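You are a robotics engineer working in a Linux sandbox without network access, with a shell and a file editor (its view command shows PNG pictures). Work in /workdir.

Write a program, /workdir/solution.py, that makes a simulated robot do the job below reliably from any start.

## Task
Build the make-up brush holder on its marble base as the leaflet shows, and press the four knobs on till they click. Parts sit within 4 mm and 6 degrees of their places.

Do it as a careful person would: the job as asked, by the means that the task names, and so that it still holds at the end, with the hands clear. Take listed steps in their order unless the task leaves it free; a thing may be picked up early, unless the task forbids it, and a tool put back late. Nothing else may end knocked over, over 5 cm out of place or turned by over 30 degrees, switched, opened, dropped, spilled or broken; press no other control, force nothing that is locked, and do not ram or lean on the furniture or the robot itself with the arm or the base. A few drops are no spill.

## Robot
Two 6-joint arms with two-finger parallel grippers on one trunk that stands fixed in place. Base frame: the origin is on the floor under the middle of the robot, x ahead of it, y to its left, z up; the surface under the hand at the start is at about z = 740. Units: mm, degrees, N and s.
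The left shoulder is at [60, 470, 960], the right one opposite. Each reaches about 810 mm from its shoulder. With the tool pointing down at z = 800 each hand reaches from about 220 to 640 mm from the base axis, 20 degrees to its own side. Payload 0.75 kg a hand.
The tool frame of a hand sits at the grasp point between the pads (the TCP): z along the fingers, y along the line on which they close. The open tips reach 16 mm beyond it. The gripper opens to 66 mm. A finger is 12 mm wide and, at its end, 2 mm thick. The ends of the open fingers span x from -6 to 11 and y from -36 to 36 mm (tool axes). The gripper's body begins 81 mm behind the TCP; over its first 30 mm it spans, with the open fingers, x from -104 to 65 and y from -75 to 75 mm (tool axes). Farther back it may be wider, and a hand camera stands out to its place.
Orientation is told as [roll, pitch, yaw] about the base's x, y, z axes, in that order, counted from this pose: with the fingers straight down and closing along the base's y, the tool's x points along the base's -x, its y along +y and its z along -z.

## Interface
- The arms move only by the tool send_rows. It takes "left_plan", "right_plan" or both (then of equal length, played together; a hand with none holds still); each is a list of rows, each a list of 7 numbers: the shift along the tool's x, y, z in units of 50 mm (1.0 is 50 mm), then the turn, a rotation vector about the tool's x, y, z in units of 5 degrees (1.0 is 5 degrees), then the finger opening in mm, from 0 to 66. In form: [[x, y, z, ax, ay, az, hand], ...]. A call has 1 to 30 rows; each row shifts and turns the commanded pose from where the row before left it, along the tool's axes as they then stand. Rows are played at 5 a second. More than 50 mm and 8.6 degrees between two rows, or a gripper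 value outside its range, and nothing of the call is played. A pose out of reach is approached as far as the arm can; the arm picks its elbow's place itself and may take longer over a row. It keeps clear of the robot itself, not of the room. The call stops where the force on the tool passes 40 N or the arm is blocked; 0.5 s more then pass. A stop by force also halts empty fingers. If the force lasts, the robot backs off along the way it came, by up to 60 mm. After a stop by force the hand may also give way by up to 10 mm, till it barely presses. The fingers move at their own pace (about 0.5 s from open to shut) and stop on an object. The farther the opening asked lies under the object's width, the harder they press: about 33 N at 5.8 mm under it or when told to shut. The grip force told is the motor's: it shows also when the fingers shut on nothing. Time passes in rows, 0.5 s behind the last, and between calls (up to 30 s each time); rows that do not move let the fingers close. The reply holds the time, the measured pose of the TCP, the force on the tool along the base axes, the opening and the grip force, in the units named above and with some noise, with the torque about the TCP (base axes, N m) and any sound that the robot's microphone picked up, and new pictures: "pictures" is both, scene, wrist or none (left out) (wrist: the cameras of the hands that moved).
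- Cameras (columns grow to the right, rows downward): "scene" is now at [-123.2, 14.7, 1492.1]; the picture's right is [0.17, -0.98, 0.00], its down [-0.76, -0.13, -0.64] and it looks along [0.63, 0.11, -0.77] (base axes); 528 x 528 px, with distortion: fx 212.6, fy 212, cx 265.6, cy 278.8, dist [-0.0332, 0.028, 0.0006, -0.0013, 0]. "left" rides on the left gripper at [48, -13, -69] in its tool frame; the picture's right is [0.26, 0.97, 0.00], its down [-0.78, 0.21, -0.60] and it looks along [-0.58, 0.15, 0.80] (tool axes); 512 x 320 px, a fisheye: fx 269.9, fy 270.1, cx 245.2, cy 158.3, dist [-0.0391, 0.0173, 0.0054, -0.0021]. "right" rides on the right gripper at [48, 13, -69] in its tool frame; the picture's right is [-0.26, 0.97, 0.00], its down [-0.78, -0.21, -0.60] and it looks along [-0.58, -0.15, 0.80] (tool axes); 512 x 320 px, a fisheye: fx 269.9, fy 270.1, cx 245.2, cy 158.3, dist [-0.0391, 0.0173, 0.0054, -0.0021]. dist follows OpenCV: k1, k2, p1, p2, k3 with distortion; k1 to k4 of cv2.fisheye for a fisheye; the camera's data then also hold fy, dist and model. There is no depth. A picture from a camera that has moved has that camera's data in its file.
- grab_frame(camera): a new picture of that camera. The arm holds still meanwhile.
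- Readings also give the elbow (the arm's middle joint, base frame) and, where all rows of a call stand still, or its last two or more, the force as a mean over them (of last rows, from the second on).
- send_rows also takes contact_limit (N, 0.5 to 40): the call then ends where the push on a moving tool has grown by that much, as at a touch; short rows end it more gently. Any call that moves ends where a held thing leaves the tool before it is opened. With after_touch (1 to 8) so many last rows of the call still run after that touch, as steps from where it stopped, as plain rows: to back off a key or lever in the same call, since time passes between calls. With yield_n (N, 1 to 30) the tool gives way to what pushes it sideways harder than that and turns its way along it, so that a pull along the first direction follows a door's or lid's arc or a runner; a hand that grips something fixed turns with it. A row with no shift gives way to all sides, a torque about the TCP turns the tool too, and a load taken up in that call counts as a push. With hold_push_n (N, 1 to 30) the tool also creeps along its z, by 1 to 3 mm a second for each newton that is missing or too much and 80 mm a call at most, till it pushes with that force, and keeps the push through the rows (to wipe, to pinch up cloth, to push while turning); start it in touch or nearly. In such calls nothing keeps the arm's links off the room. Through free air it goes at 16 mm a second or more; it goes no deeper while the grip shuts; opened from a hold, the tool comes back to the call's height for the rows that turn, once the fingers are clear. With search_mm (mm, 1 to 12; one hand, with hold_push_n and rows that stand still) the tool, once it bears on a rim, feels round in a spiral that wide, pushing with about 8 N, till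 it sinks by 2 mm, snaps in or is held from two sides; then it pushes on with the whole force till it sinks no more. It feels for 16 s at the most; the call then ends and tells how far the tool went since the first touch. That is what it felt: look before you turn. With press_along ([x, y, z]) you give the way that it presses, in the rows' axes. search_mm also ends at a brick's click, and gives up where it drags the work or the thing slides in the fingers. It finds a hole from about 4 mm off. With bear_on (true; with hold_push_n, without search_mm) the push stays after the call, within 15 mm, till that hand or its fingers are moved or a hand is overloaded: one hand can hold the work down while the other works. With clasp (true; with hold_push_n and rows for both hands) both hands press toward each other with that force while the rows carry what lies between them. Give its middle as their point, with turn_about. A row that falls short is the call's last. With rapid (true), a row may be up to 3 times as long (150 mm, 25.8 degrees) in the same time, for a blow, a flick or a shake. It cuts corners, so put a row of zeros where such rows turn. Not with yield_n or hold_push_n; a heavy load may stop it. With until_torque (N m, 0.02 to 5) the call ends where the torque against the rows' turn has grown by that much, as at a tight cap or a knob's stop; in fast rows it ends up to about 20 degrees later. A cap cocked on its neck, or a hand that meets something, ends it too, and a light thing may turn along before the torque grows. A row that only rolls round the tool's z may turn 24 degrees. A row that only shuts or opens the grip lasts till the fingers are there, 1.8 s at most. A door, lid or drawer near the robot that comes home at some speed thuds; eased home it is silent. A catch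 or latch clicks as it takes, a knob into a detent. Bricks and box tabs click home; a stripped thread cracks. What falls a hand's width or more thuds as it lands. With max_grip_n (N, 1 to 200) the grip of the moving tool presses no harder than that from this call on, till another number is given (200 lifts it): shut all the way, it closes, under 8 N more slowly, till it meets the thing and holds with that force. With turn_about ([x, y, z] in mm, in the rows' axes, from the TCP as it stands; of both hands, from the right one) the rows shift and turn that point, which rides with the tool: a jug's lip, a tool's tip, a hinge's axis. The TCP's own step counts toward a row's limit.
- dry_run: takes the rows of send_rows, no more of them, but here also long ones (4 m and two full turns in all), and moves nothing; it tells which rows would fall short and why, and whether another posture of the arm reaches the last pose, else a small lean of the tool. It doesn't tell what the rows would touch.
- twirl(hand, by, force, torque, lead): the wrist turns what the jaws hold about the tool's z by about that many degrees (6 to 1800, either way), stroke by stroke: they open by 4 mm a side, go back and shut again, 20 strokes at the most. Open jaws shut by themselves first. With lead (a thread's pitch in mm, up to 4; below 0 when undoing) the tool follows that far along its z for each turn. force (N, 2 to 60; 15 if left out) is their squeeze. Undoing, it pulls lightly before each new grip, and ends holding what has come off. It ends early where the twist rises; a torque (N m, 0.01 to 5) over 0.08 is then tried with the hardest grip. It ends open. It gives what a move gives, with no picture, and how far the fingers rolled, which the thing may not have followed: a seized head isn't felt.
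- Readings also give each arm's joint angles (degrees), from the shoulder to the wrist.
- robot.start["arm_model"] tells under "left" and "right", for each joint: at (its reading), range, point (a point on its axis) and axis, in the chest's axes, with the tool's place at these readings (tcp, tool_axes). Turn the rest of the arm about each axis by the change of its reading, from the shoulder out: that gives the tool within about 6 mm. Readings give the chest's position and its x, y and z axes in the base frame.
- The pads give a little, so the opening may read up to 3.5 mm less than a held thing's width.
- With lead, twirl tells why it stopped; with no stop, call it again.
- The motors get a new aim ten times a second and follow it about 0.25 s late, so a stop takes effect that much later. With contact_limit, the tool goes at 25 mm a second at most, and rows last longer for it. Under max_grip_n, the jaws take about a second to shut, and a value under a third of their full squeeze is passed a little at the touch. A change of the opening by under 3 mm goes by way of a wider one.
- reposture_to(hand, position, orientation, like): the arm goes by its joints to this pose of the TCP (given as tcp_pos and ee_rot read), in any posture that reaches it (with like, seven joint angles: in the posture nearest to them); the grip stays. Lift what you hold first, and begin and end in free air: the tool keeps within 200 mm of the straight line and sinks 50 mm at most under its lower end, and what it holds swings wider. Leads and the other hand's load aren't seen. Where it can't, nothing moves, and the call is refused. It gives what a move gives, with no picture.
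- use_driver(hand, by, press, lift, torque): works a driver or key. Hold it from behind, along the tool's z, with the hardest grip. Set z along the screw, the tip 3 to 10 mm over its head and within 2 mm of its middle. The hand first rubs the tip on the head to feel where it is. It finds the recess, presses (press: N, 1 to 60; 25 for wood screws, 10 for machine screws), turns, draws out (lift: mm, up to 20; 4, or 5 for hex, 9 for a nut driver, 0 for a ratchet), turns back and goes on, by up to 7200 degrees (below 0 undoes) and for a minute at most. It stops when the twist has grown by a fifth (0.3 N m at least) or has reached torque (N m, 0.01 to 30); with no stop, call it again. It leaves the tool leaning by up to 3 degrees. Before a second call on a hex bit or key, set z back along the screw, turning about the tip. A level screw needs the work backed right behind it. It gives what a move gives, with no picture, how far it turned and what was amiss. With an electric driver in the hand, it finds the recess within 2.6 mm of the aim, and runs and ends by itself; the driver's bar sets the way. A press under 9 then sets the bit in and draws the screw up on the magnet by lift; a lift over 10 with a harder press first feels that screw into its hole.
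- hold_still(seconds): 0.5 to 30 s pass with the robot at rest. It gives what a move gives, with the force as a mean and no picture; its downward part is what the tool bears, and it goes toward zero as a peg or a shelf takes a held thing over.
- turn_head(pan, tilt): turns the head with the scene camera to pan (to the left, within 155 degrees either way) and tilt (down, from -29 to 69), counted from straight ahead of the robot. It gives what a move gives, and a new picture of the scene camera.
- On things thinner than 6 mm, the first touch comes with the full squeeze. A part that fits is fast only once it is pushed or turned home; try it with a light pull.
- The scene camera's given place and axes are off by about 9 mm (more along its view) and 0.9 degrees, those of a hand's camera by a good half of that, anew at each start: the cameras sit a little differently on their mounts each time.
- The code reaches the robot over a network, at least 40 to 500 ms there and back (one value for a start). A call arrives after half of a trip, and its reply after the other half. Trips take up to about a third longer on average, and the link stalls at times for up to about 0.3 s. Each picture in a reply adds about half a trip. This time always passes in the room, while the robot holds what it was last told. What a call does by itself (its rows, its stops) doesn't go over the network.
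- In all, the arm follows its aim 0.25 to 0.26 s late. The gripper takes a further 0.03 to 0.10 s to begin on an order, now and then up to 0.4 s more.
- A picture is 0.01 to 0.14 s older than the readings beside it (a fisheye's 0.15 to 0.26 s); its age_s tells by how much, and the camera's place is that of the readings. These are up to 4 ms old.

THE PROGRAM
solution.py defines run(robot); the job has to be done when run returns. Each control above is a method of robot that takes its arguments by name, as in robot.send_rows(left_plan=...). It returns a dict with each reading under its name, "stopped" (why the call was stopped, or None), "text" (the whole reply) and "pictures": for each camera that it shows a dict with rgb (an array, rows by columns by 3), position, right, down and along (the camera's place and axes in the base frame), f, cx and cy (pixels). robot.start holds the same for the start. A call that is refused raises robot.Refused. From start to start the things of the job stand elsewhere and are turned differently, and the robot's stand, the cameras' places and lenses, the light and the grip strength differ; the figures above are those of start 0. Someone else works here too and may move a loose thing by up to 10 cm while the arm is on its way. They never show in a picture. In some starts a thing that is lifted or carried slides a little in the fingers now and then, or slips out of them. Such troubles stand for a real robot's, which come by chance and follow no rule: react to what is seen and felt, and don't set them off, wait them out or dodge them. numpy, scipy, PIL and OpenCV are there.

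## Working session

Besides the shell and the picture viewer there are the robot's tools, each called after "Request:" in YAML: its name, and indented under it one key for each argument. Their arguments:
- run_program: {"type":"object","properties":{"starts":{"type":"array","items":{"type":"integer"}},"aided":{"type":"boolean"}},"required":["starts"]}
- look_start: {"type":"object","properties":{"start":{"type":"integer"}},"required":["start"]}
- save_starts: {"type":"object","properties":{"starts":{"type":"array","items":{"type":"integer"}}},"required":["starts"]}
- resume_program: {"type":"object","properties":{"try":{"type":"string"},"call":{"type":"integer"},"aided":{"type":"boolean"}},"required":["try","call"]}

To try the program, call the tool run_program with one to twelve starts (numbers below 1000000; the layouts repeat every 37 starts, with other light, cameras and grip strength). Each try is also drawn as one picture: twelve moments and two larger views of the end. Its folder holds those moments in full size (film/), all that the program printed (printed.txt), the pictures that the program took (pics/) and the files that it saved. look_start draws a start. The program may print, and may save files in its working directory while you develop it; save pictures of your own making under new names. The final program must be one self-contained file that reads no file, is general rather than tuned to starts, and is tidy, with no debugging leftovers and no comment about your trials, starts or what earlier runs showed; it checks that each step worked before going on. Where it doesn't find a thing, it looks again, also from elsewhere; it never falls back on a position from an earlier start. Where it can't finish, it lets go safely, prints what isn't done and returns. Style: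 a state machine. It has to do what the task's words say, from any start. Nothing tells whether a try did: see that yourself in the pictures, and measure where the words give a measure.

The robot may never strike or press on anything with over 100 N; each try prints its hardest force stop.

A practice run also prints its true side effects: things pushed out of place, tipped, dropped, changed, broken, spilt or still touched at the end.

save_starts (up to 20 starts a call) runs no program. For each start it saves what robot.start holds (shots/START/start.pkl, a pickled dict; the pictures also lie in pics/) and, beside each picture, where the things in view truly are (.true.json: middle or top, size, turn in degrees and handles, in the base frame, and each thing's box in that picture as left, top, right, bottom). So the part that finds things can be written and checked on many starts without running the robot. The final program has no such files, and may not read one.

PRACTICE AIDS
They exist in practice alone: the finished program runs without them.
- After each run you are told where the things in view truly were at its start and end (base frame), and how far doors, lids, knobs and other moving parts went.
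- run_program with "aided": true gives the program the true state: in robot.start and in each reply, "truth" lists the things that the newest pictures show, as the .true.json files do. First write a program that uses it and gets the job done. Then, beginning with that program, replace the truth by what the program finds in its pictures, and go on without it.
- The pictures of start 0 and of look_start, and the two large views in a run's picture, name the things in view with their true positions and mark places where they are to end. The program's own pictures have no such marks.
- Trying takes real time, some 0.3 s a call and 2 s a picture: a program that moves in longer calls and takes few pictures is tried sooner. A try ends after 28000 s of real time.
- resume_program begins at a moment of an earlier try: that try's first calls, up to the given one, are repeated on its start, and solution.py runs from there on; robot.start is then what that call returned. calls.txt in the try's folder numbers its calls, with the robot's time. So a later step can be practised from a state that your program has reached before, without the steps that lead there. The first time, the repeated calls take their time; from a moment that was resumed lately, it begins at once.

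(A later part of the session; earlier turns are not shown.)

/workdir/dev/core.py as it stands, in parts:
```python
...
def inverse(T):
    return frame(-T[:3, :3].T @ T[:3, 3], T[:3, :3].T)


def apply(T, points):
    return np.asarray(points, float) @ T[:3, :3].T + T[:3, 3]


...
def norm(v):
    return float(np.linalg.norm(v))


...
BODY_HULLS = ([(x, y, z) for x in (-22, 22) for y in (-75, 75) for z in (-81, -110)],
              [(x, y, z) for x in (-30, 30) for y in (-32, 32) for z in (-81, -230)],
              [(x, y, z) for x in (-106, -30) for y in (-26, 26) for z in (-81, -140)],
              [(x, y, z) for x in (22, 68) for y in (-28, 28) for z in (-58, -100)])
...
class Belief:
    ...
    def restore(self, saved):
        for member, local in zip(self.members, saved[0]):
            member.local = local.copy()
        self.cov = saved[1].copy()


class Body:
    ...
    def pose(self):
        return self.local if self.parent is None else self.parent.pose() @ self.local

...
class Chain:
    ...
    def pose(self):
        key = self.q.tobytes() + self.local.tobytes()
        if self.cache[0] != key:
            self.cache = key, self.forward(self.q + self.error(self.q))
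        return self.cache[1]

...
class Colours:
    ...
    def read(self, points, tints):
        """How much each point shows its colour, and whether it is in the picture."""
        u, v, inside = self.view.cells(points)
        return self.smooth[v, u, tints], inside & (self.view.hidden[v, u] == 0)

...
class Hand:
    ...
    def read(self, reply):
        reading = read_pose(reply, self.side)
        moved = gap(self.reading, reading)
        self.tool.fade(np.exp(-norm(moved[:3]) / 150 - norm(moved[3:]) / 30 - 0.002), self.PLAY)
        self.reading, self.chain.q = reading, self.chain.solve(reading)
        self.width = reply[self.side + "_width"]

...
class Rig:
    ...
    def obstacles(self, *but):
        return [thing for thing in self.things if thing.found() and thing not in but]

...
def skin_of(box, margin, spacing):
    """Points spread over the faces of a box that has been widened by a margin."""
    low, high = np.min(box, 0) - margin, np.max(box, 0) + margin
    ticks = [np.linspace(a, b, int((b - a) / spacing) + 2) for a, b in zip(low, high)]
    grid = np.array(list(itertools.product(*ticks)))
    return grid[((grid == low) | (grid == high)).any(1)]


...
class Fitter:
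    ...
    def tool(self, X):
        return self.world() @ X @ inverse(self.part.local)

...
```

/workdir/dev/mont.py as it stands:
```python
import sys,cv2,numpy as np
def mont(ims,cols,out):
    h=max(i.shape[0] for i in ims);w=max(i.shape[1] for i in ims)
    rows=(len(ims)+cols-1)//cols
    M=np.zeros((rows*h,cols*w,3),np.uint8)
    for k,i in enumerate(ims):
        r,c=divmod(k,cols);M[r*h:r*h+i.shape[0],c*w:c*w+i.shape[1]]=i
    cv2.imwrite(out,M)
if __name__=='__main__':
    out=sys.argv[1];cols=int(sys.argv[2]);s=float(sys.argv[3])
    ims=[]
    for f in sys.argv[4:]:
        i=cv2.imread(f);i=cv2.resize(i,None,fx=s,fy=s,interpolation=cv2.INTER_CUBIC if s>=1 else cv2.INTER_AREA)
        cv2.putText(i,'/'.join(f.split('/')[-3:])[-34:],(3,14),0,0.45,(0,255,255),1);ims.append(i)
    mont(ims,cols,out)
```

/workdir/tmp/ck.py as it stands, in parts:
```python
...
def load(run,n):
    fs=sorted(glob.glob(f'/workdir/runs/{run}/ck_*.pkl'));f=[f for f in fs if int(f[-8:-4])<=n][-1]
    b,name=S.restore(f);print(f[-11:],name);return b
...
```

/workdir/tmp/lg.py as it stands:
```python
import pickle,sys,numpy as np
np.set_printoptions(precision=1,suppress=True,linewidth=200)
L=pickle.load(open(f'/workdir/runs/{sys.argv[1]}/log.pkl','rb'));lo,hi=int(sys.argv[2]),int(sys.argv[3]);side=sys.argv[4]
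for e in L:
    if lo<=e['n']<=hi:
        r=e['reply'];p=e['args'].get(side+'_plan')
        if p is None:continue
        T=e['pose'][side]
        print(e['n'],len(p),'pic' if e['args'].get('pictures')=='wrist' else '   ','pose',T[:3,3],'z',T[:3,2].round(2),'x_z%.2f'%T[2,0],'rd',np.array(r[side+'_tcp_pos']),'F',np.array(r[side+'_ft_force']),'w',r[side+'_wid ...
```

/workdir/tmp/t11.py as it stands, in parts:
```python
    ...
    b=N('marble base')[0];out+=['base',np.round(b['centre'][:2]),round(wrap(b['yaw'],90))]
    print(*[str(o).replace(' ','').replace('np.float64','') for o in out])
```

View /workdir/tmp/m.jpg

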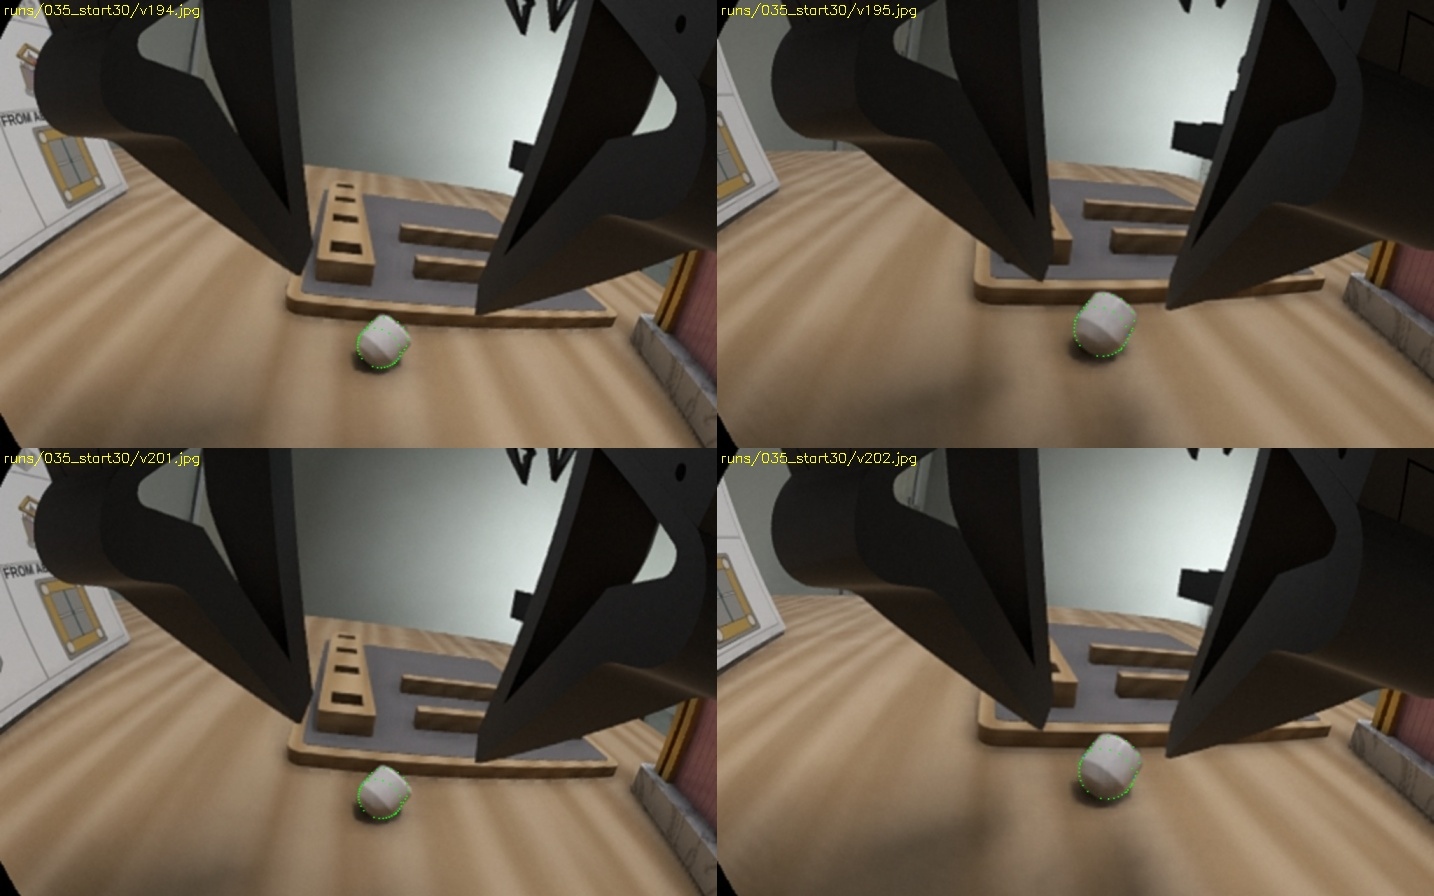

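```bash
cd /workdir; show(){ awk -v lo=$2 -v hi=$3 '/^\[[0-9]+ /{n=substr($1,2)+0} n>=lo&&n<=hi' runs/$1/log.txt | cut -c1-${4:-200}; }; show 035_start104 470 540; python tmp/lg.py 035_start104 492 500 left;  python tmp/lg.py 035_start104 530 535 left
```

```text
[470 711s] study True [519.   47.2 749.7] lean 90 73
[470 711s] == survey
[470 711s] == place_base
[470 711s] == fetch
[470 711s] pick knob left [516.7  39.6 749.7] lean 90 tilt 60
       v149 knob  l:0.48/9 l!0.36/4 l!0.31/12 l:0.44/9 l!0.35/9 l!0.31/9; knob  l:0.52/9 l:0.43/4 l!0.22/10 l:0.50/9 l!0.28/9 l!0.30/10;
[484 739s] == carry
       v151 marbl  r:0.61/18 l!0.00/0; all r:0.57/97; all l:0.62/59; knob  l:0.33/9 r:0.74/6 l!0.32/9 r:0.75/6 l!0.36/9 r:0.76/6; top  r:0.64/31 l:0.64/39;
[488 747s] look [ 3.1 -0.5 20.9 -0.3 -0.9  0. ] [0.5 0.4 0.3] [ 0.1 -0.6  0.5 -0.  -0.1  0.2]
[488 747s] == seat knob 0
[489 749s] hover [-0.1 -0.9 13.4 -0.2  0.   0.2]
       v153 marbl  r:0.62/19 l!0.00/0; all r:0.59/95; all l:0.64/61; knob  l:0.35/7 r:0.74/6; top  r:0.65/31 l:0.65/40;
[490 750s] look [ 0.  -1.1 13.2 -0.2 -0.2  0.1] [0.4 0.4 0.3] [-0.1 -1.3  0.5 -0.1 -0.1  0. ]
[492 752s] hover [-0.7 -0.1 12.9  0.1  0.1  0. ]
[493 754s] press [-0.1 -2.1  5.6 -0.5 -0.1  0. ]
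[494 756s] press [ 0.5 -3.1  4.4 -1.1 -0.2  0.1]
[495 758s] press [ 2.3 -2.   3.8 -0.7  0.4  0.4]
[496 759s] press [ 1.7  0.6  2.6 -0.4  2.3  1.6]
[497 761s] press [-1.7  3.6 -1.2  0.2  5.4  2.7]
[498 763s] HEARD pop STOP stopped in row 5 (left hand): the force on the tool passed its limit at 42 N (the readings are from after the stop); the commanded pose is now the measured one
[498 763s] TROUBLE Trouble('the left arm was stopped: stopped in row 5 (left hand): the force on the tool passed its limit at 42 N (the readings are from after the stop); the commanded pose is now the
[498 763s] == recover
[498 763s] == carry_on
[498 763s] == change_view
[500 766s] == carry
       v155 marbl  r:0.55/18 l!0.00/0; all r:0.55/55; all l:0.65/46; knob  l:0.39/8 r!0.00/1 l!0.38/9 r!0.00/0 l!0.37/9 r!0.00/0; top  r:0.58/12 l:0.70/31;
[501 767s] look [-2.6  3.9  2.2  1.  11.7  4.5] [0.8 0.4 0.3] [-1.7  0.2  0.7 -0.2 -0.2 -0. ]
[501 767s] == seat knob 1
[502 769s] press [-5.2  1.3 25.5 -0.2 12.8  4.2]
[503 770s] HEARD snap STOP None
[505 772s] hover [-1.1  1.3 13.4 -0.   0.1  0. ]
[506 774s] press [-1.1  1.5  5.3 -0.2  0.2  0.3]
[507 776s] press [-0.5  0.4  1.6 -0.4 -0.2  0. ]
       v157 marbl  r:0.53/16 l!0.00/0; all r:0.60/54; all l:0.60/33; knob  l:0.43/9 r!0.00/2 l:0.47/9 r!0.00/2 l:0.45/9 r!0.00/2; top  r:0.66/14 l:0.55/21;
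[508 777s] look [-1.4  0.8  1.9 -0.   0.9 -0.2] [0.8 0.5 0.3] [-0.6  0.   0.5 -0.1 -0.2  0.1]
[508 777s] == release knob 2
[511 781s] == check
       v159 marbl  r:0.65/18 l!0.00/1; knob  r:0.84/9 l:0.50/9;
   left at [ 0.5  0.1  2.5 -0.  -0.  -0. ]
[513 784s] == survey
[513 784s] == place_base
[513 784s] == fetch
[513 784s] == press_again
[522 800s] HEARD snap STOP None
       v161 knob  l:0.80/4; knob  l:0.78/6;
[525 804s] == survey
[525 804s] == place_base
[525 804s] == fetch
[525 804s] pick knob left [303.1 -18.6 740. ] lean 0 tilt 15
[533 816s] HEARD pop, pop STOP None
[534 818s] HEARD None STOP stopped in row 2 (left hand): the force on the tool passed its limit at 50 N (the readings are from after the stop); the commanded pose is now the measured one
       v163 knob  l:0.68/7 l!0.35/15 l!0.32/14 l!0.31/10 l!0.33/9 l!0.30/8; knob  l:0.64/9 l!0.30/15 l!0.24/15 l!0.23/16 l!0.28/9 l!0.22/9;
[534 818s] TROUBLE Trouble('the left arm was stopped: stopped in row 2 (left hand): the force on the tool passed its limit at 50 N (the readings are from after the stop); the commanded pose is now the
[534 818s] == recover
[537 822s] HEARD snap STOP None
492 1     pose [331.6  40.  877.6] z [ 0.8  0.3 -0.5] x_z-0.85 rd [322.9  20.6 879.8] F [  4.  -15.6  -4.8] w 16.8 0.0 
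493 7     pose [333.1  39.  870.1] z [ 0.8  0.3 -0.5] x_z-0.85 rd [324.3  19.5 872.2] F [0.4 0.4 4.3] w 16.8 0.0 
494 5     pose [334.1  38.8 869. ] z [ 0.8  0.3 -0.5] x_z-0.85 rd [325.2  19.2 871. ] F [ 0.7 -4.1  7.7] w 16.8 0.0 
495 6     pose [334.9  40.8 868.5] z [ 0.8  0.3 -0.5] x_z-0.85 rd [326.2  21.2 870.5] F [ 2.3  4.2 16.9] w 16.8 0.0 
496 6     pose [333.3  42.4 867.6] z [ 0.8  0.3 -0.6] x_z-0.83 rd [325.   23.1 869.7] F [ 1.6  6.9 22.7] w 16.8 0.0 
497 6     pose [329.7  42.8 864.4] z [ 0.7  0.3 -0.6] x_z-0.80 rd [321.8  23.8 866.5] F [ 3.   7.2 30.8] w 16.4 0.0 
498 13     pose [330.4  44.2 865.7] z [ 0.7  0.3 -0.7] x_z-0.74 rd [323.3  25.7 868.1] F [-1.   4.7  1.3] w 16.4 0.0 STOP
530 1 pic pose [289.9 -18.8 786. ] z [ 0.2 -0.1 -1. ] x_z-0.26 rd [282.2 -33.  788.8] F [-4.   8.   2.7] w 31.8 32.0 
531 1     pose [290.3 -18.7 790.1] z [ 0.2 -0.1 -1. ] x_z-0.26 rd [282.5 -32.9 793.3] F [  3.9 -14.5  -6. ] w 31.8 32.0 
532 1     pose [291.2 -16.7 789.2] z [ 0.2 -0.1 -1. ] x_z-0.26 rd [283.5 -30.9 792.4] F [ 0.7 -4.9  3.7] w 31.8 32.0 
533 5     pose [295.4 -26.7 781.2] z [ 0.3 -0.1 -1. ] x_z-0.28 rd [287.2 -41.1 784.5] F [-9.2 15.7 25.4] w 31.8 32.0 
534 2     pose [295.8 -29.3 782.6] z [ 0.3 -0.1 -1. ] x_z-0.29 rd [287.3 -43.7 786. ] F [ 0.4 -4.6  2.3] w 31.8 32.0 STOP
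535 1     pose [295.9 -28.8 783.2] z [ 0.3 -0.1 -1. ] x_z-0.29 rd [287.5 -43.2 786.6] F [-1.5  0.1 -6.4] w 31.8 32.0 
```

```bash
cd /workdir; grep -n "def cloud" -A10 src/b_shapes.py; grep -n "def span" -A5 src/b_shapes.py; grep -n "def frame_shape" -A22 src/b_shapes.py; grep -n "def knob_shape" -A16 src/b_shapes.py; sed -n 250,279p src/b_shapes.py; grep -n "clearance(\|room(" src/*.py | wc -l; grep -n "^POST_\|^FRAME_\|^KNOB_\|^PITCH\|^BASE_H" src/b_shapes.py
```

```text
67:    def cloud(self):
68-        """A few points that span the part."""
69-        return self.rows[::1 + len(self.rows) // 90, :3]
70-
71-    def span(self):
72-        boxes = np.array(self.boxes, float)
73-        return boxes[:, 0].min(0), boxes[:, 1].max(0)
74-
75-    def centroid(self):
76-        boxes = np.array(self.boxes, float)
77-        return np.average(boxes.mean(1), 0, np.prod(boxes[:, 1] - boxes[:, 0], axis=1))
71:    def span(self):
72-        boxes = np.array(self.boxes, float)
73-        return boxes[:, 0].min(0), boxes[:, 1].max(0)
74-
75-    def centroid(self):
76-        boxes = np.array(self.boxes, float)
191:def frame_shape():
192-    """Origin in the middle of the underside."""
193-    s = Shape(OFF_GOLD)
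194-    a, b, h = FRAME_HALF, FRAME_INNER, FRAME_HEIGHT
195-    for z, facing in ((h, 1), (0, -1)):
196-        s.loop(rectangle(a, a), z, facing, trim=6.0, step=4.0)
197-        s.loop(rectangle(b, b)[::-1], z, facing, trim=4.0, step=4.0)
198-    for corner in CORNERS:
199-        s.ring(corner, HOLE_RADIUS, h, hole=True, crease=DARKER, rim=DARKER)
200-    for low, high in (((-a, -a), (a, -b)), ((-a, b), (a, a)), ((-a, -b), (-b, b)), ((b, -b), (a, b))):
201-        s.box((*low, 0), (*high, h))
202-    s.paint(square(46, h, (-30, 0, 30)), GOLD, 2.0)
203-    s.paint(np.r_[square(25, h, (0,)), square(64, h, (-30, 30))], GOLD, -1.0)
204-    return s
205-
206-
207-def knob_shape():
208-    """Origin in the middle of the foot: a cylinder with a cap on it."""
209-    s = Shape(OFF_PEARL)
210-    r, neck = KNOB_RADIUS, KNOB_HEIGHT - KNOB_RADIUS
211-    dome = [(r * np.cos(a * RAD), neck + r * np.sin(a * RAD), a) for a in range(3, 90, 4)]
212-    s.profile = np.array([(r, z, 0) for z in np.linspace(2.5, neck - 1, 3)] + dome)
213-    for angle in range(0, 360, 20):
207:def knob_shape():
208-    """Origin in the middle of the foot: a cylinder with a cap on it."""
209-    s = Shape(OFF_PEARL)
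210-    r, neck = KNOB_RADIUS, KNOB_HEIGHT - KNOB_RADIUS
211-    dome = [(r * np.cos(a * RAD), neck + r * np.sin(a * RAD), a) for a in range(3, 90, 4)]
212-    s.profile = np.array([(r, z, 0) for z in np.linspace(2.5, neck - 1, 3)] + dome)
213-    for angle in range(0, 360, 20):
214-        out, along = turn([0, 0, angle])[:, :2].T
215-        for radius, z, first, second, crease, worth in ((r - 1, 0, unit(out - UP), -UP, DARKER, 0.3),
216-                                                        (r, 1, out, unit(out - UP), ANY, 0.15),
217-                                                        (r, 10.8, unit(out + 0.3 * UP), out, DARKER, 0.25)):
218-            middle = radius * out + z * UP
219-            s.edge(middle - along, middle + along, first, second, crease, worth=worth)
220-    s.ring((0, 0), 3.0, 0, facing=-1, hole=True, count=8, worth=5.0, crease=DARKER, rim=DARKER)
221-    s.box((-6, -6, 0), (6, 6, 10))
222-    s.box((-3, -3, 0), (3, 3, 16))
223-    s.paint(np.r_[square(3.5, 11, (0,)), [(0, 0, 15)]], PALE, 1.0)

# One finger: x and z as in the tool's frame, y outward from its tip's inner face.
FINGER_EDGES = (((6.4, 0, 16), (-0.86, 0, 16), (0, -0.5, 1)),
                ((-1.7, 0.25, 13.6), (-23.25, 6.25, -45), (-1, -1, 0.3)),
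                ((9.3, 3.1, 14), (17.7, 21.4, -28.2), (1, 1, 0.5)))
FINGER_HULLS = ([(7, 0, 16), (-1, 0, 16), (9, 2.2, 16), (-1, 2.2, 16), (19, 5, -38), (20, 25, -38),
                 (-20, 5, -38), (-20, 25, -38)],
                [(x, y, z) for y in (5, 29) for x, z in ((19, -38), (26, -45), (28, -53), (24, -60), (20, -62),
                                                         (-26, -62), (-20, -38))],
                [(x, y, z) for x in (-26, 20) for y in (6, 32) for z in (-60, -85)])
BODY_HULLS = ([(x, y, z) for x in (-22, 22) for y in (-75, 75) for z in (-81, -110)],
              [(x, y, z) for x in (-30, 30) for y in (-32, 32) for z in (-81, -230)],
              [(x, y, z) for x in (-106, -30) for y in (-26, 26) for z in (-81, -140)],
              [(x, y, z) for x in (22, 68) for y in (-28, 28) for z in (-58, -100)])


def finger_hulls(width):
    return [(np.array(h) + (0, width / 2, 0)) * (1, side, 1) for h in FINGER_HULLS for side in (-1, 1)]


def fingers_shape(width):
    s = Shape(OFF_BLACK)
    for side in (-1, 1):
        for a, b, out in FINGER_EDGES:
            a, b = ((np.array(p) + (0, width / 2, 0)) * (1, side, 1) for p in (a, b))
            towards = unit(np.array([48, 0, -69]) - (a + b) / 2)
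            across = unit(np.cross(b - a, towards))
            across *= np.sign(across @ (np.array(out) * (1, side, 1)))
            s.edge(a, b, 0.2 * across + towards, 0.2 * across - towards, step=2.0, margin=1.8, worth=norm(b - a) / 7)
    return s
17
18:BASE_HALF, BASE_HEIGHT = 60.0, 17.0
19:PITCH, SOCKET_HALF, SOCKET_DEPTH = 44.0, 8.2, 11.5
21:POST_HALF, POST_BODY, POST_HEIGHT, PIN_RADIUS = 7.85, 95.0, 112.0, 2.9
24:FRAME_HALF, FRAME_INNER, FRAME_HEIGHT, HOLE_RADIUS = 54.0, 37.0, 6.0, 3.4
25:KNOB_RADIUS, KNOB_HEIGHT = 8.8, 17.7
```

```bash
cd /workdir; show(){ awk -v lo=$2 -v hi=$3 '/^\[[0-9]+ /{n=substr($1,2)+0} n>=lo&&n<=hi' runs/$1/log.txt | grep -v "^     " | cut -c1-${4:-150}; }; show 035_start58 522 538; python tmp/lg.py 035_start58 531 535 left; show 035_start67 476 502; python tmp/lg.py 035_start67 496 500 left; show 035_start67 586 615; python tmp/lg.py 035_start67 610 613 left
```

```text
[525 912s] hover [ 0.5  0.3 12.6  0.   0.1  0. ]
[526 914s] look [ 0.8  0.2 12.7  0.1 -0.4 -0.1] [0.4 0.5 0.4] [ 0.3 -0.3  0.7 -0.   0.2 -0.2]
[527 916s] hover [ 0.3 -0.3 12.6  0.1  0.2 -0. ]
[528 918s] press [ 0.8 -0.3  2.9  0.  -0.3 -0. ]
[529 919s] press [ 0.3  1.   1.6  0.8 -0.1 -0.2]
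[530 921s] press [ 0.3  0.5  1.   0.5  0.3 -0.5]
[531 922s] HEARD snap STOP None
[531 922s] press [-0.4 -0.8 -1.1 -0.9  1.5 -1.2]
[532 923s] look [-0.9 -1.   0.8 -0.4  0.5 -0.9] [0.3 0.3 0.4] [-0.2 -0.6  0.6  0.   0.1 -0.1]
[532 923s] == release knob 1
[535 929s] HEARD None STOP stopped in row 7 (left hand): the force on the tool passed its limit at 40 N (the readings are from after the stop); the co
[535 929s] TROUBLE Trouble('the left arm was stopped: stopped in row 7 (left hand): the force on the tool passed its limit at 40 N (the readings are f
[535 929s] == recover
[535 929s] == survey
[535 929s] == place_base
[535 929s] == fetch
[535 929s] pick knob right [ 350.6 -260.8  740. ] lean 0 tilt 32
[538 938s] TROUBLE Gone('the knob is not where it should be')
[538 938s] == recover
531 3     pose [261.   24.9 867.3] z [-0.8  0.1 -0.7] x_z0.75 rd [261.1  16.7 864.2] F [  5.  -11.3  21.1] w 16.4 0.0 
532 1 pic pose [261.1  25.  867.3] z [-0.8  0.1 -0.7] x_z0.75 rd [261.2  16.8 864.2] F [ 5.2 -9.9 21. ] w 16.4 0.0 
533 1     pose [261.2  25.3 868.4] z [-0.8  0.1 -0.7] x_z0.75 rd [261.  17. 865.] F [-8.   8.8 -1.6] w 16.4 0.0 
534 2     pose [261.2  25.2 868.7] z [-0.8  0.1 -0.7] x_z0.75 rd [261.   16.9 865.3] F [-6.7  8.6 -1.4] w 28.3 28.4 
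535 7     pose [296.8  11.8 925.9] z [-0.7  0.  -0.7] x_z0.71 rd [296.4   2.3 924. ] F [-2.3  2.   3.1] w 28.3 28.4 STOP
[476 826s] study True [518.8  46.8 749.9] lean 90 78
[476 826s] == survey
[476 826s] == place_base
[476 826s] == fetch
[476 826s] pick knob left [517.1  39.  749.9] lean 90 tilt 53
[489 851s] == carry
[493 862s] look [ 0.1 -2.8 11.9  2.8  8.2 -0. ] [0.5 0.3 0.3] [-1.   0.6  1.  -0.1 -0.2  0.3]
[493 862s] == seat knob 0
[494 864s] press [ 0.2 -2.2 15.2  3.1  8.3 -0. ]
[496 866s] hover [ 0.2 -0.7 12.2  0.2  0.4 -0.3]
[497 867s] look [ 0.5 -1.5 12.7  0.1  0.  -0.1] [0.5 0.3 0.3] [-1.5  0.5  1.  -0.1 -0.2  0.2]
[498 869s] hover [ 0.4 -1.7 13.   0.1  0.  -0.1]
[499 871s] press [ 1.1 -1.1  4.8  0.4 -0.3 -0.1]
[500 873s] HEARD None STOP stopped in row 4 (left hand): the held thing left the tool; the commanded pose is now the measured one
[500 873s] TROUBLE Trouble('the left arm was stopped: stopped in row 4 (left hand): the held thing left the tool; the commanded pose is now the measur
[500 873s] == recover
496 1     pose [357.5  56.2 875.6] z [-0.7 -0.5 -0.5] x_z0.87 rd [351.9  48.  864.8] F [ 14.6 -11.4  -6.1] w 15.3 0.0 
497 1 pic pose [357.2  56.4 876.3] z [-0.7 -0.5 -0.5] x_z0.88 rd [351.6  48.2 865.5] F [ 13.8 -10.4  -4.7] w 15.3 0.0 
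498 1     pose [356.9  56.5 876.1] z [-0.7 -0.5 -0.5] x_z0.88 rd [351.5  48.4 865.8] F [ 7.2 -5.6 -3. ] w 15.3 0.0 
499 7     pose [356.9  55.7 867.8] z [-0.7 -0.5 -0.5] x_z0.88 rd [351.4  47.8 857.4] F [-0.9  0.8  4.1] w 15.3 0.0 
500 4     pose [360.   58.5 862.4] z [-0.7 -0.5 -0.5] x_z0.88 rd [354.5  50.6 851.9] F [ 0.8 -0.1  0. ] w 0.0 0.0 STOP
[590 1036s] study True [454.9 131.3 749.2] lean 90 -127
[590 1036s] == survey
[590 1036s] == place_base
[590 1036s] == fetch
[590 1036s] pick knob left [459.7 137.7 749.2] lean 90 tilt 90
[601 1058s] == carry
[604 1065s] look [ 2.3  1.  21.3 -0.3 -1.1  0.4] [0.4 0.3 0.2] [ 0.3  0.6  0.9 -0.2  0.   0.8]
[604 1065s] == seat knob 0
[605 1067s] hover [ 0.2 -0.3 12.5 -0.1  0.1 -0.2]
[606 1068s] look [ 0.4 -0.2 12.2 -0.1 -0.2 -0.3] [0.3 0.3 0.2] [ 0.3  0.6  0.9 -0.1  0.1  0.7]
[607 1070s] hover [ 0.  -0.9 12.3 -0.1  0.  -0.2]
[608 1072s] press [-0.3 -0.7  3.9 -0.3  0.2 -0. ]
[609 1074s] press [-0.2  0.8  1.7  0.  -0.3 -0. ]
[610 1076s] press [-0.3  0.8  1.4  0.2 -0.2 -0. ]
[611 1077s] press [-1.   0.1  1.5  0.5 -0.  -0.2]
[612 1079s] press [-1.8 -0.2  1.2  0.8  0.7 -0.6]
[613 1080s] HEARD None STOP stopped in row 4 (left hand): the force on the tool passed its limit at 44 N (the readings are from after the stop); the c
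[613 1080s] TROUBLE Trouble('the left arm was stopped: stopped in row 4 (left hand): the force on the tool passed its limit at 44 N (the readings are 
[613 1080s] == recover
[613 1080s] == carry_on
[613 1080s] == change_view
[615 1083s] HEARD snap STOP None
[615 1083s] == carry
610 4     pose [290.5 170.  853.1] z [-0.3 -0.9 -0. ] x_z1.00 rd [275.9 165.8 841.9] F [ 2.3  1.1 14.7] w 16.6 0.0 
611 4     pose [290.1 170.9 853.2] z [-0.3 -0.9 -0. ] x_z1.00 rd [275.6 166.7 842. ] F [ 2.3 -0.2 23.3] w 16.6 0.0 
612 4     pose [290.1 171.7 853. ] z [-0.3 -0.9 -0. ] x_z1.00 rd [275.8 167.6 841.8] F [ 3.1 -0.5 30.7] w 16.6 0.0 
613 4     pose [289.5 172.4 853.8] z [-0.3 -0.9 -0.1] x_z1.00 rd [275.3 168.5 842.5] F [-0.5 -0.9  4. ] w 16.6 0.0 STOP
```

```bash
cd /workdir; show(){ awk -v lo=$2 -v hi=$3 '/^\[[0-9]+ /{n=substr($1,2)+0} n>=lo&&n<=hi' runs/$1/log.txt | cut -c1-${4:-150}; }; show 035_start96 462 530 | head -50;  python tmp/lg.py 035_start96 470 480 right; ls runs/035_start96/v1[3-9]*.jpg | tail -14 | head -3; cat src/cb_hunt.py
```

```text
[463 728s] == check
       v133 marbl  r:0.77/19 l!0.35/10 r:0.78/19 l!0.35/10 r:0.78/19 l!0.35/10; pink  r!0.00/0 l:0.67/9;
   left at [ 0.  -0.1 -0.  -0.  -0.1 -0. ]
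[465 731s] == survey
[465 731s] == place_base
[465 731s] == fetch
[465 731s] pick top frame right [ 434.3 -109.6  761.3] lean 0 tilt 0
       v135 top  r:0.85/22; top  r:0.83/20;
[476 753s] == carry
[478 759s] HEARD None STOP stopped in row 21 (right hand): the held thing left the tool; the commanded pose is now the measured one
[478 759s] TROUBLE Trouble('the right arm was stopped: stopped in row 21 (right hand): the held thing left the tool; the commanded pose is now the mea
[478 759s] == recover
[481 763s] == search
       v137 top ABSENT l!0.12/45 l!0.02/11 l!0.18/26 l!0.20/42 l!0.03/11 l!0.19/26;
[492 779s] find top frame True [395.3  33.6 803.7] [-0.92, 0.25, -0.3]
[492 779s] == survey
[492 779s] == place_base
[492 779s] == fetch
[492 779s] TROUBLE Trouble('the top frame or its seat is out of reach')
[492 779s] == recover
[492 779s] == search
       v140 top  l:0.62/30 l:0.63/39 l:0.53/46;
[502 803s] == survey
[502 803s] == place_base
[502 803s] == fetch
[502 803s] == shove
[502 803s] TROUBLE Trouble('there is no room to take the top frame')
[502 803s] == recover
[502 803s] == search
       v143 top  l:0.62/31 l:0.63/39 l:0.53/46;
[512 827s] == survey
[512 827s] == place_base
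[512 827s] == fetch
[512 827s] == shove
[512 827s] TROUBLE Trouble('there is no room to take the top frame')
[512 827s] == recover
[512 827s] == search
       v146 top  l:0.63/31 l:0.64/39 l:0.52/46;
[522 851s] == survey
[522 851s] == place_base
[522 851s] == fetch
[522 851s] TROUBLE Trouble('the top frame or its seat is out of reach')
[522 851s] == give_up
[522 851s] == finish
[526 858s] END cpu 56
470 3     pose [ 387.8 -114.5  801.9] z [ 0.  0. -1.] x_z0.01 rd [ 388.3 -113.7  801.2] F [0.9 1.5 3.1] w 32.0 32.0 
471 1 pic pose [ 387.6 -114.7  801.6] z [ 0.  0. -1.] x_z0.00 rd [ 388.1 -113.9  800.9] F [1.8 0.4 3.8] w 32.0 32.0 
472 4     pose [ 387.7 -114.6  773.4] z [ 0. -0. -1.] x_z-0.00 rd [ 388.2 -113.8  772.6] F [-6.1 -6.3  4.4] w 32.0 32.0 
473 3     pose [ 388.3 -114.   773.2] z [ 0. -0. -1.] x_z-0.00 rd [ 388.8 -113.2  772.4] F [-4.7 -5.7  3.8] w 16.4 0.0 
474 7     pose [ 387.8 -113.9  817.6] z [ 0.  0. -1.] x_z0.00 rd [ 388.4 -113.1  816.9] F [ 0.2  1.  -7.4] w 16.4 0.0 
478 24     pose [357.9 -19.  904.4] z [ 0. -0. -1.] x_z-0.00 rd [358.3 -18.1 903.7] F [ 7.4 10.8  1.7] w 0.0 0.0 STOP
479 1     pose [358.4 -19.3 908.2] z [ 0.  0. -1.] x_z-0.00 rd [358.8 -18.4 907.5] F [ 0.6  2.1 -5.3] w 0.0 0.0 
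480 2     pose [358.4 -18.9 908.9] z [ 0.  0. -1.] x_z-0.00 rd [358.8 -18.  908.2] F [ 2.   4.7 -5. ] w 12.0 12.0 
runs/035_start96/v135.jpg
runs/035_start96/v136.jpg
runs/035_start96/v137.jpg


# ---------------------------------------------------------------- finding a part that lies anyhow

class Hunt:
    """Seeks a part, in any pose, where several views show its colour and no known thing accounts for it."""

    TURNS = Rotation.create_group("O").as_matrix()

    def __init__(self, shots, part, known):
        self.shots, self.part, self.rng = shots, part, np.random.default_rng(0)
        self.tint, self.middle = int(part.shape.dots[0, 3]), part.shape.centroid()
        self.dots = part.shape.filling(self.rng, 70) - self.middle
        self.depths = [self.depth_of(shot, known) for shot in shots]
        for shot in shots:
            shot.view.bodies = known

    def depth_of(self, shot, known):
        """How far the view is free; not at all in glare, or where a known thing has a like colour."""
        def hulls(things):
            return [apply(thing.pose(), corners_of(*box)) for thing in things for box in thing.shape.boxes]

        view, alike = shot.view, (GREY, PALE) if self.tint == GREY else (self.tint,)
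        twins = view.depth_of(hulls(thing for thing in known if np.isin(thing.shape.dots[:1, 3], alike).any()))
        twins = cv2.erode(twins, np.ones((5, 5), np.uint8)) < view.FAR
        free = np.minimum(view.depth, view.depth_of(hulls(known)) + 8)
        return np.where(twins | shot.glare & (self.tint != GREY), 0, free)

    def evidence(self, points):
        """From 0 to 1, how much the views together show the colour at each point."""
        product = 1.0
        for shot, depth in zip(self.shots, self.depths):
            u, v, inside = shot.view.cells(points)
            seen = inside & (depth[v, u] > np.linalg.norm(points - shot.view.camera.place(), axis=-1))
            product = product * np.where(seen, 0.03 + 0.97 * shot.smooth[v, u, self.tint], 0.45)
        return product ** (1 / len(self.shots)) * (points[..., 2] > TABLE_Z - 2)

    def score(self, turns, places):
        return self.evidence(self.dots @ np.swapaxes(turns, -1, -2) + places[..., None, :]).mean(-1)

    def poses(self, centre, reach):
        """Poses at which the part fills its colour best."""
        rng = self.rng
        points = rng.uniform((-reach, -reach, 0), (reach, reach, 130), (200000, 3)) + (*centre[:2], TABLE_Z)
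        values = self.evidence(points)
        points = points[values > max(0.55, 0.7 * values.max())]
        if not len(points):
            return []
        turns = Rotation.from_quat(rng.normal(size=(6000, 4))).as_matrix()
        places = rng.choice(points, 6000) - np.einsum("nij,nj->ni", turns, rng.choice(self.dots, 6000))
        best = np.argsort(-self.score(turns, places))[:40]
        turns, places, each = turns[best], places[best], np.arange(40)
        for width in np.geomspace(8, 0.7, 22):
            steps = rng.normal(0, width, (40, 20, 6)) * (np.arange(20) > 0)[:, None]
            tried = Rotation.from_rotvec(steps[..., 3:].reshape(-1, 3) * 1.6, degrees=True).as_matrix()
            turns, places = tried.reshape(40, 20, 3, 3) @ turns[:, None], places[:, None] + steps[..., :3]
            scores = self.score(turns, places)
            turns, places, scores = (values[each, scores.argmax(1)] for values in (turns, places, scores))
        poses = []
        for k in np.argsort(-scores)[:min(3, (scores > 0.52).sum())]:
            twins = turns[k] @ self.TURNS
            twins = twins[self.score(twins, places[k]) > scores[k] - 0.15]
            poses += [frame(places[k], R) @ frame(-self.middle) for R in twins]
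        return poses

    def find(self, centre, reach):
        """Places the part at the pose whose edges match best. False if none does."""
        part, views, belief = self.part, [shot.view for shot in self.shots], self.part.belief
        start, parent, best, most = belief.save(), part.parent, None, 4.0
        for T in self.poses(centre, reach):
            belief.restore(start)
            part.put(None, T, np.zeros(6))
            part.loosen([3, 3, 3, 4, 4, 10], T @ frame(self.middle))
            fitted = [view for view in views if view.fit([part], need=0.36)]
            surplus = sum((view.support - 0.3) * view.exposed for view in fitted) * (1 + 0.02 * T[2, 2])
            if len(fitted) > 1 and surplus > most:
                best, most = belief.save(), surplus
        belief.restore(best or start)
        part.parent = None if best else parent
        return best is not None
```

```bash
cd /workdir; python dev/mont.py tmp/m.jpg 2 0.7 runs/035_start96/v140.jpg runs/035_start96/v141.jpg runs/035_start96/v142.jpg runs/035_start96/v143.jpg; for r in 032 033 035; do python tmp/s.py $r | grep -o "<[^>]*stopped[^>]*>\|<[^>]*slipped[^>]*>\|hunt" | sort | uniq -c; done; grep -l "left the tool" runs/0[23]*/log.txt | while read f; do echo $f $(grep -B8 "left the tool" $f | grep -m1 -o "pick [a-z]* [a-z]*"); done
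```

```text
      1 <right arm was stopped: stopped in row 18 (ri>
      1 <top frame slipped>
      1 hunt
      1 <left arm was stopped: stopped in row 1 (left>
      2 <left arm was stopped: stopped in row 2 (left>
      2 <left arm was stopped: stopped in row 4 (left>
      1 <left arm was stopped: stopped in row 5 (left>
      1 <left arm was stopped: stopped in row 7 (left>
      1 <right arm was stopped: stopped in row 21 (ri>
      1 hunt
runs/023_start10/log.txt pick top frame
runs/024_start85/log.txt pick top frame
runs/025_start93/log.txt pick post right
runs/029_start32/log.txt pick top frame
runs/032_start117/log.txt pick top frame
runs/032_start151/log.txt pick top frame
runs/035_start67/log.txt
runs/035_start96/log.txt pick top frame
```

View /workdir/tmp/m.jpg

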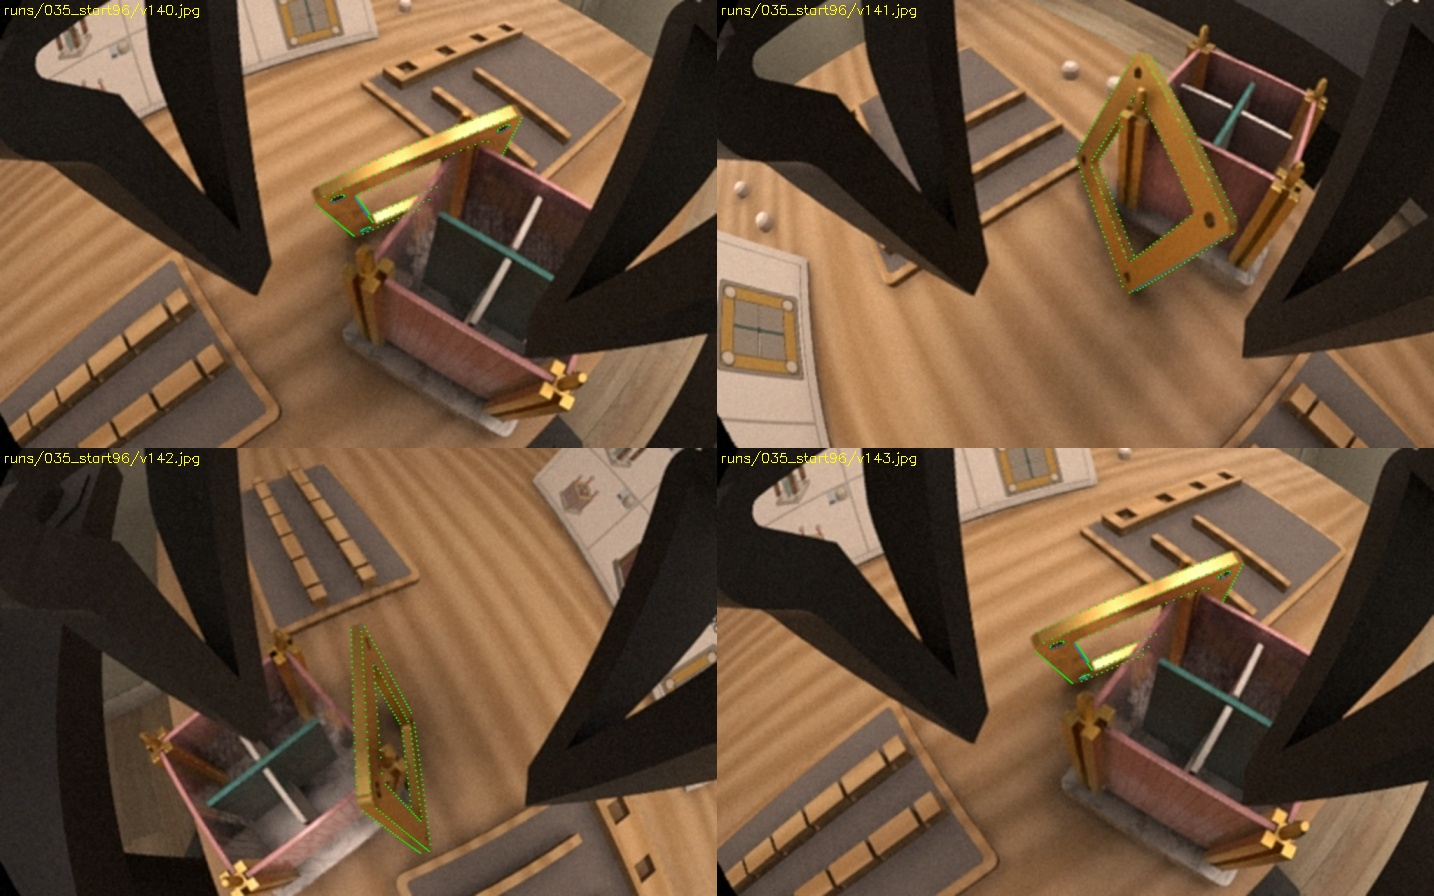

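```bash
cd /workdir; cat > tmp/t92.py <<'E'
import pickle,glob,re,collections,numpy as np
W=[];C=collections.Counter();FF=[]
for d in sorted(glob.glob('/workdir/runs/03[0235]_start*')):
    try:L={e['n']:e for e in pickle.load(open(d+'/log.pkl','rb'))}
    except Exception:continue
    lines=open(d+'/log.txt').read().split('\n');side=None;k=0;lean=0
    for i,l in enumerate(lines):
        m=re.match(r'\[(\d+) \d+s\] (.*)',l)
        if not m:continue
        n,r=int(m.group(1)),m.group(2)
        if r.startswith('pick'):
            side=('left' if 'left' in r else 'right') if 'knob' in r else None;lean=int(r.split('lean')[1].split()[0]);tilt=int(r.split()[-1])
        if side and r=='== carry':
            e=L[max(x for x in L if x<=n)];W.append((e['reply'][side+'_width'],lean,tilt,d[-9:]))
        if r.startswith('hover'):k=0
        if side and r.startswith('press'):k+=1
        if side and r.startswith('HEARD snap') and n in L:C[k]+=1;FF.append((k,L[n]['reply'][side+'_ft_force'][2]))
print(sorted(W)[:12]);print(np.percentile([w[0] for w in W],[5,25,50,75,95]),len(W));print([w[:3] for w in W if w[1]>40]);print(sorted(C.items()))
for k in sorted(C):print(k,np.percentile([f for a,f in FF if a==k],[0,50,100]))
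E
python tmp/t92.py
```

```text
[(15.3, 90, 53, '5_start67'), (16.0, 90, 53, '5_start58'), (16.3, 0, 0, '_start151'), (16.3, 0, 0, '_start182'), (16.3, 0, 15, '5_start30'), (16.3, 0, 15, '5_start57'), (16.3, 0, 15, '_start182'), (16.3, 0, 32, '_start186'), (16.4, 0, 0, '_start200'), (16.4, 0, 15, '_start104'), (16.4, 0, 15, '_start190'), (16.4, 0, 25, '_start113')]
[16.36 16.6  16.8  16.9  17.1 ] 153
[(16.5, 90, 53), (16.7, 90, 60), (16.7, 90, 60), (16.8, 90, 60), (16.7, 90, 75), (16.5, 90, 60), (16.8, 90, 60), (16.4, 90, 60), (16.0, 90, 53), (15.3, 90, 53), (16.6, 90, 90), (16.6, 90, 90)]
[(0, 2), (1, 121), (2, 16), (3, 1), (5, 3), (6, 1)]
0 [6.3 7.  7.7]
1 [-1.4  7.3 21.1]
2 [-4.5  10.15 14.5 ]
3 [21.1 21.1 21.1]
5 [ 0.9 25.  25.1]
6 [2.5 2.5 2.5]
```

```bash
cd /workdir; sed -n 28,70p src/b_shapes.py; grep -n "clearance(\|room(" src/*.py | cut -c1-170; grep -n "s.box(" src/b_shapes.py
```

```text
class Shape:
    """Edge points and dots of colour of a thing, with the boxes that it fills."""

    def __init__(self, colour, faint=0.09):
        self.colour, self.faint = colour, faint  # faint is the contrast of an edge that only just shows
        self.rows = np.zeros((0, 20))  # point, tangent, two face normals, two contrasts, share, step
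        self.dots = np.zeros((0, 5))  # point, colour, weight
        self.boxes = []
        self.profile = None

    def edge(self, a, b, n1, n2, crease=ANY, rim=None, step=3.0, margin=1.0, worth=None):
        """A straight edge between two faces; crease is the contrast from the first to the second."""
        a, b = np.array(a, float), np.array(b, float)
        length = norm(b - a)
        count = max(1, int((length - 2 * margin) / step) + 1)
        along = np.linspace(margin, length - margin, count) if count > 1 else np.array([length / 2])
        worth = min(count, 1 + length / 30) if worth is None else worth
        rest = np.r_[unit(b - a), n1, n2, self.colour if rim is None else rim, crease, worth / count, step]
        points = a + np.outer(along, unit(b - a))
        self.rows = np.r_[self.rows, np.c_[points, np.tile(rest, (count, 1))]]

    def loop(self, corners, z, facing=1, trim=1.0, **options):
        """The edges round a level face; corners run anticlockwise round the solid."""
        for a, b in zip(corners, np.roll(corners, -1, 0)):
            out = unit([b[1] - a[1], a[0] - b[0], 0])
            self.edge((*a, z), (*b, z), (0, 0, facing), out, margin=trim, **options)

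    def ring(self, centre, radius, z, facing=1, hole=False, count=12, worth=3.0, **options):
        angles = np.arange(count) * 2 * np.pi / count * (-1 if hole else 1)
        corners = np.c_[np.cos(angles), np.sin(angles)] * radius / np.cos(np.pi / count) + centre
        self.loop(corners, z, facing, worth=worth / count, step=9.0, trim=0.0, **options)

    def box(self, low, high):
        self.boxes.append((low, high))

    def paint(self, points, tint, weight=1.0):
        """Points that show a colour; with a weight below 0, points that do not."""
        self.dots = np.r_[self.dots, np.c_[points, np.tile((tint, weight / len(points)), (len(points), 1))]]

    def cloud(self):
        """A few points that span the part."""
        return self.rows[::1 + len(self.rows) // 90, :3]

src/e_plan.py:30:def clearance(points, things, enough=40.0):
src/e_plan.py:65:def room(T, width, things, load=None):
src/e_plan.py:71:    return min(clearance(points, things), points[:, 2].min() - TABLE_Z + 4)
src/e_plan.py:90:        return min(room(T, hand.width, things, hand.load), arm_gap(arm_spheres(hand, T), spheres))
src/e_plan.py:163:                if room(T, 66.0, things, hand.load) > 25:
src/f_parts.py:91:            free = spare > 0 and min(6, *(room(backed(G, back), part.kind.opening, things) for back in (0, 25, 50)))
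src/f_parts.py:107:                least = min(free, room(X, kind.width + 10, things))
src/f_parts.py:110:                    least = min(least, clearance(body, things if X[2, 0] > 0 else [hand.rig.deck]) - 12)
src/g_fit.py:306:        return corner[:2] @ wrist + 2 * min(ease(f.hand, T), 8) + 3 * min(room(T, f.hand.width, things), 4)
src/h_job.py:40:        if min(room(backed(T @ grasp, back), 18, things) for T in path for back in (0, 40)) > 4:
src/h_job.py:48:    needed = min(10.0, clearance(apply(base.pose(), rim), things) - 1)
src/h_job.py:49:    return all(clearance(apply(T, rim), things, 12) >= needed for T in between(base.pose(), goal, 20, 7)[::-1])
src/h_job.py:65:            if (min(ease(hand, T) for T in path) > 2 and min(room(T, 50, things) for T in path) > 1
src/h_job.py:66:                    and room(base.pose() @ touch, 50, fitted) > 1):
src/h_job.py:203:            place = np.array([*xy, TABLE_Z + 9 * (clearance(np.array([(*xy, TABLE_Z + 4)]), holders) < 0)])
src/h_job.py:364:        free = [spot for spot in spots[np.argsort(cost)] if clearance(spot[None], rig.obstacles(part), 100) > wanted]
src/h_job.py:494:            if room(hand.pose(), hand.width, self.rig.obstacles()) < 15:
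138:    s.box((-BASE_HALF + 1, -BASE_HALF + 1, -BASE_HEIGHT), (BASE_HALF - 1, BASE_HALF - 1, 0))
161:        s.box((-w, -t, 0), (w, t, h))
163:        s.box((-w, -t, 0), (-1.9, t, h))
164:        s.box((1.9, -t, 0), (w, t, h))
165:        s.box((-3, -t, slot[1] % h), (3, t, slot[0] or h))
185:    s.box((-a, -a, 0), (a, a, top))
186:    s.box((-2, -2, top), (2, 2, POST_HEIGHT))
201:        s.box((*low, 0), (*high, h))
221:    s.box((-6, -6, 0), (6, 6, 10))
222:    s.box((-3, -3, 0), (3, 3, 16))
```

```bash
cd /workdir; cat > tmp/t93.py <<'E'
from ck import *
import re
BOX=np.array([(np.min(h,0),np.max(h,0)) for h in BODY_HULLS],float)
def rev(T,things):
    out=(99,'')
    for t in things:
        if isinstance(t,Part):
            P=apply(inverse(T)@t.pose(),np.concatenate([skin_of(b,0,4) for b in t.shape.boxes]))
            o=np.maximum(BOX[:,None,0]-P,P-BOX[:,None,1]);d=(np.linalg.norm(np.maximum(o,0),axis=-1)+np.minimum(o.max(-1),0)).min(1)
            out=min(out,(round(d.min(),1),t.name.split()[-1]+str(d.argmin())))
    return out
for d in sorted(glob.glob('/workdir/runs/'+sys.argv[1]+'_start*')):
    o=[];seen=set()
    for f in sorted(glob.glob(d+'/ck_*.pkl')):
        b,name=S.restore(f)
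        if name!='carry':continue
        ft=b.fitter;p=ft.part;things=b.rig.obstacles(p)
        holder,local=p.origin;G=(local if holder is None else holder.pose()@local)@inverse(p.local)
        a=rev(G,things);c=rev(ft.tool(np.eye(4)),things)
        if a[0]<8:o.append('%s@%s pick %s'%(p.name.split()[-1],f[-8:-4],a))
        if c[0]<8:o.append('%s@%s seat %s'%(p.name.split()[-1],f[-8:-4],c))
    print(d[-12:],*o,flush=True)
E
cd tmp; python t93.py 033 > a.txt & python t93.py 035 > b.txt; wait; cat a.txt b.txt | sed 's/np.float64//g'
```

```text
033_start182 knob@0510 seat ((0.1), 'frame2')
033_start186
033_start190
033_start193
033_start196
033_start197
033_start198
033_start200
033_start201 knob@0470 seat ((5.4), 'post3')
033_start202
033_start203
033_start204 knob@0512 pick ((5.4), 'knob2')
035_start104 knob@0611 pick ((7.2), 'frame0')
/035_start22
/035_start30
/035_start57
/035_start58
/035_start59
/035_start60
/035_start61
/035_start62
/035_start63
/035_start67
/035_start96
```

```bash
cd /workdir; python dev/mont.py tmp/m.jpg 2 0.7 runs/035_start104/v153.jpg runs/035_start104/v154.jpg runs/035_start104/v155.jpg runs/035_start104/v156.jpg; grep -a "HEARD" runs/035_start104/log.txt | cut -c1-60
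```

```text
[450 682s] HEARD snap STOP None
[498 763s] HEARD pop STOP stopped in row 5 (left hand): the 
[503 770s] HEARD snap STOP None
[522 800s] HEARD snap STOP None
[533 816s] HEARD pop, pop STOP None
[534 818s] HEARD None STOP stopped in row 2 (left hand): the
[537 822s] HEARD snap STOP None
[566 860s] HEARD snap STOP None
[587 892s] HEARD snap, pop STOP None
[591 898s] HEARD snap STOP None
[625 955s] HEARD snap, pop STOP None
[629 960s] HEARD snap STOP None
```

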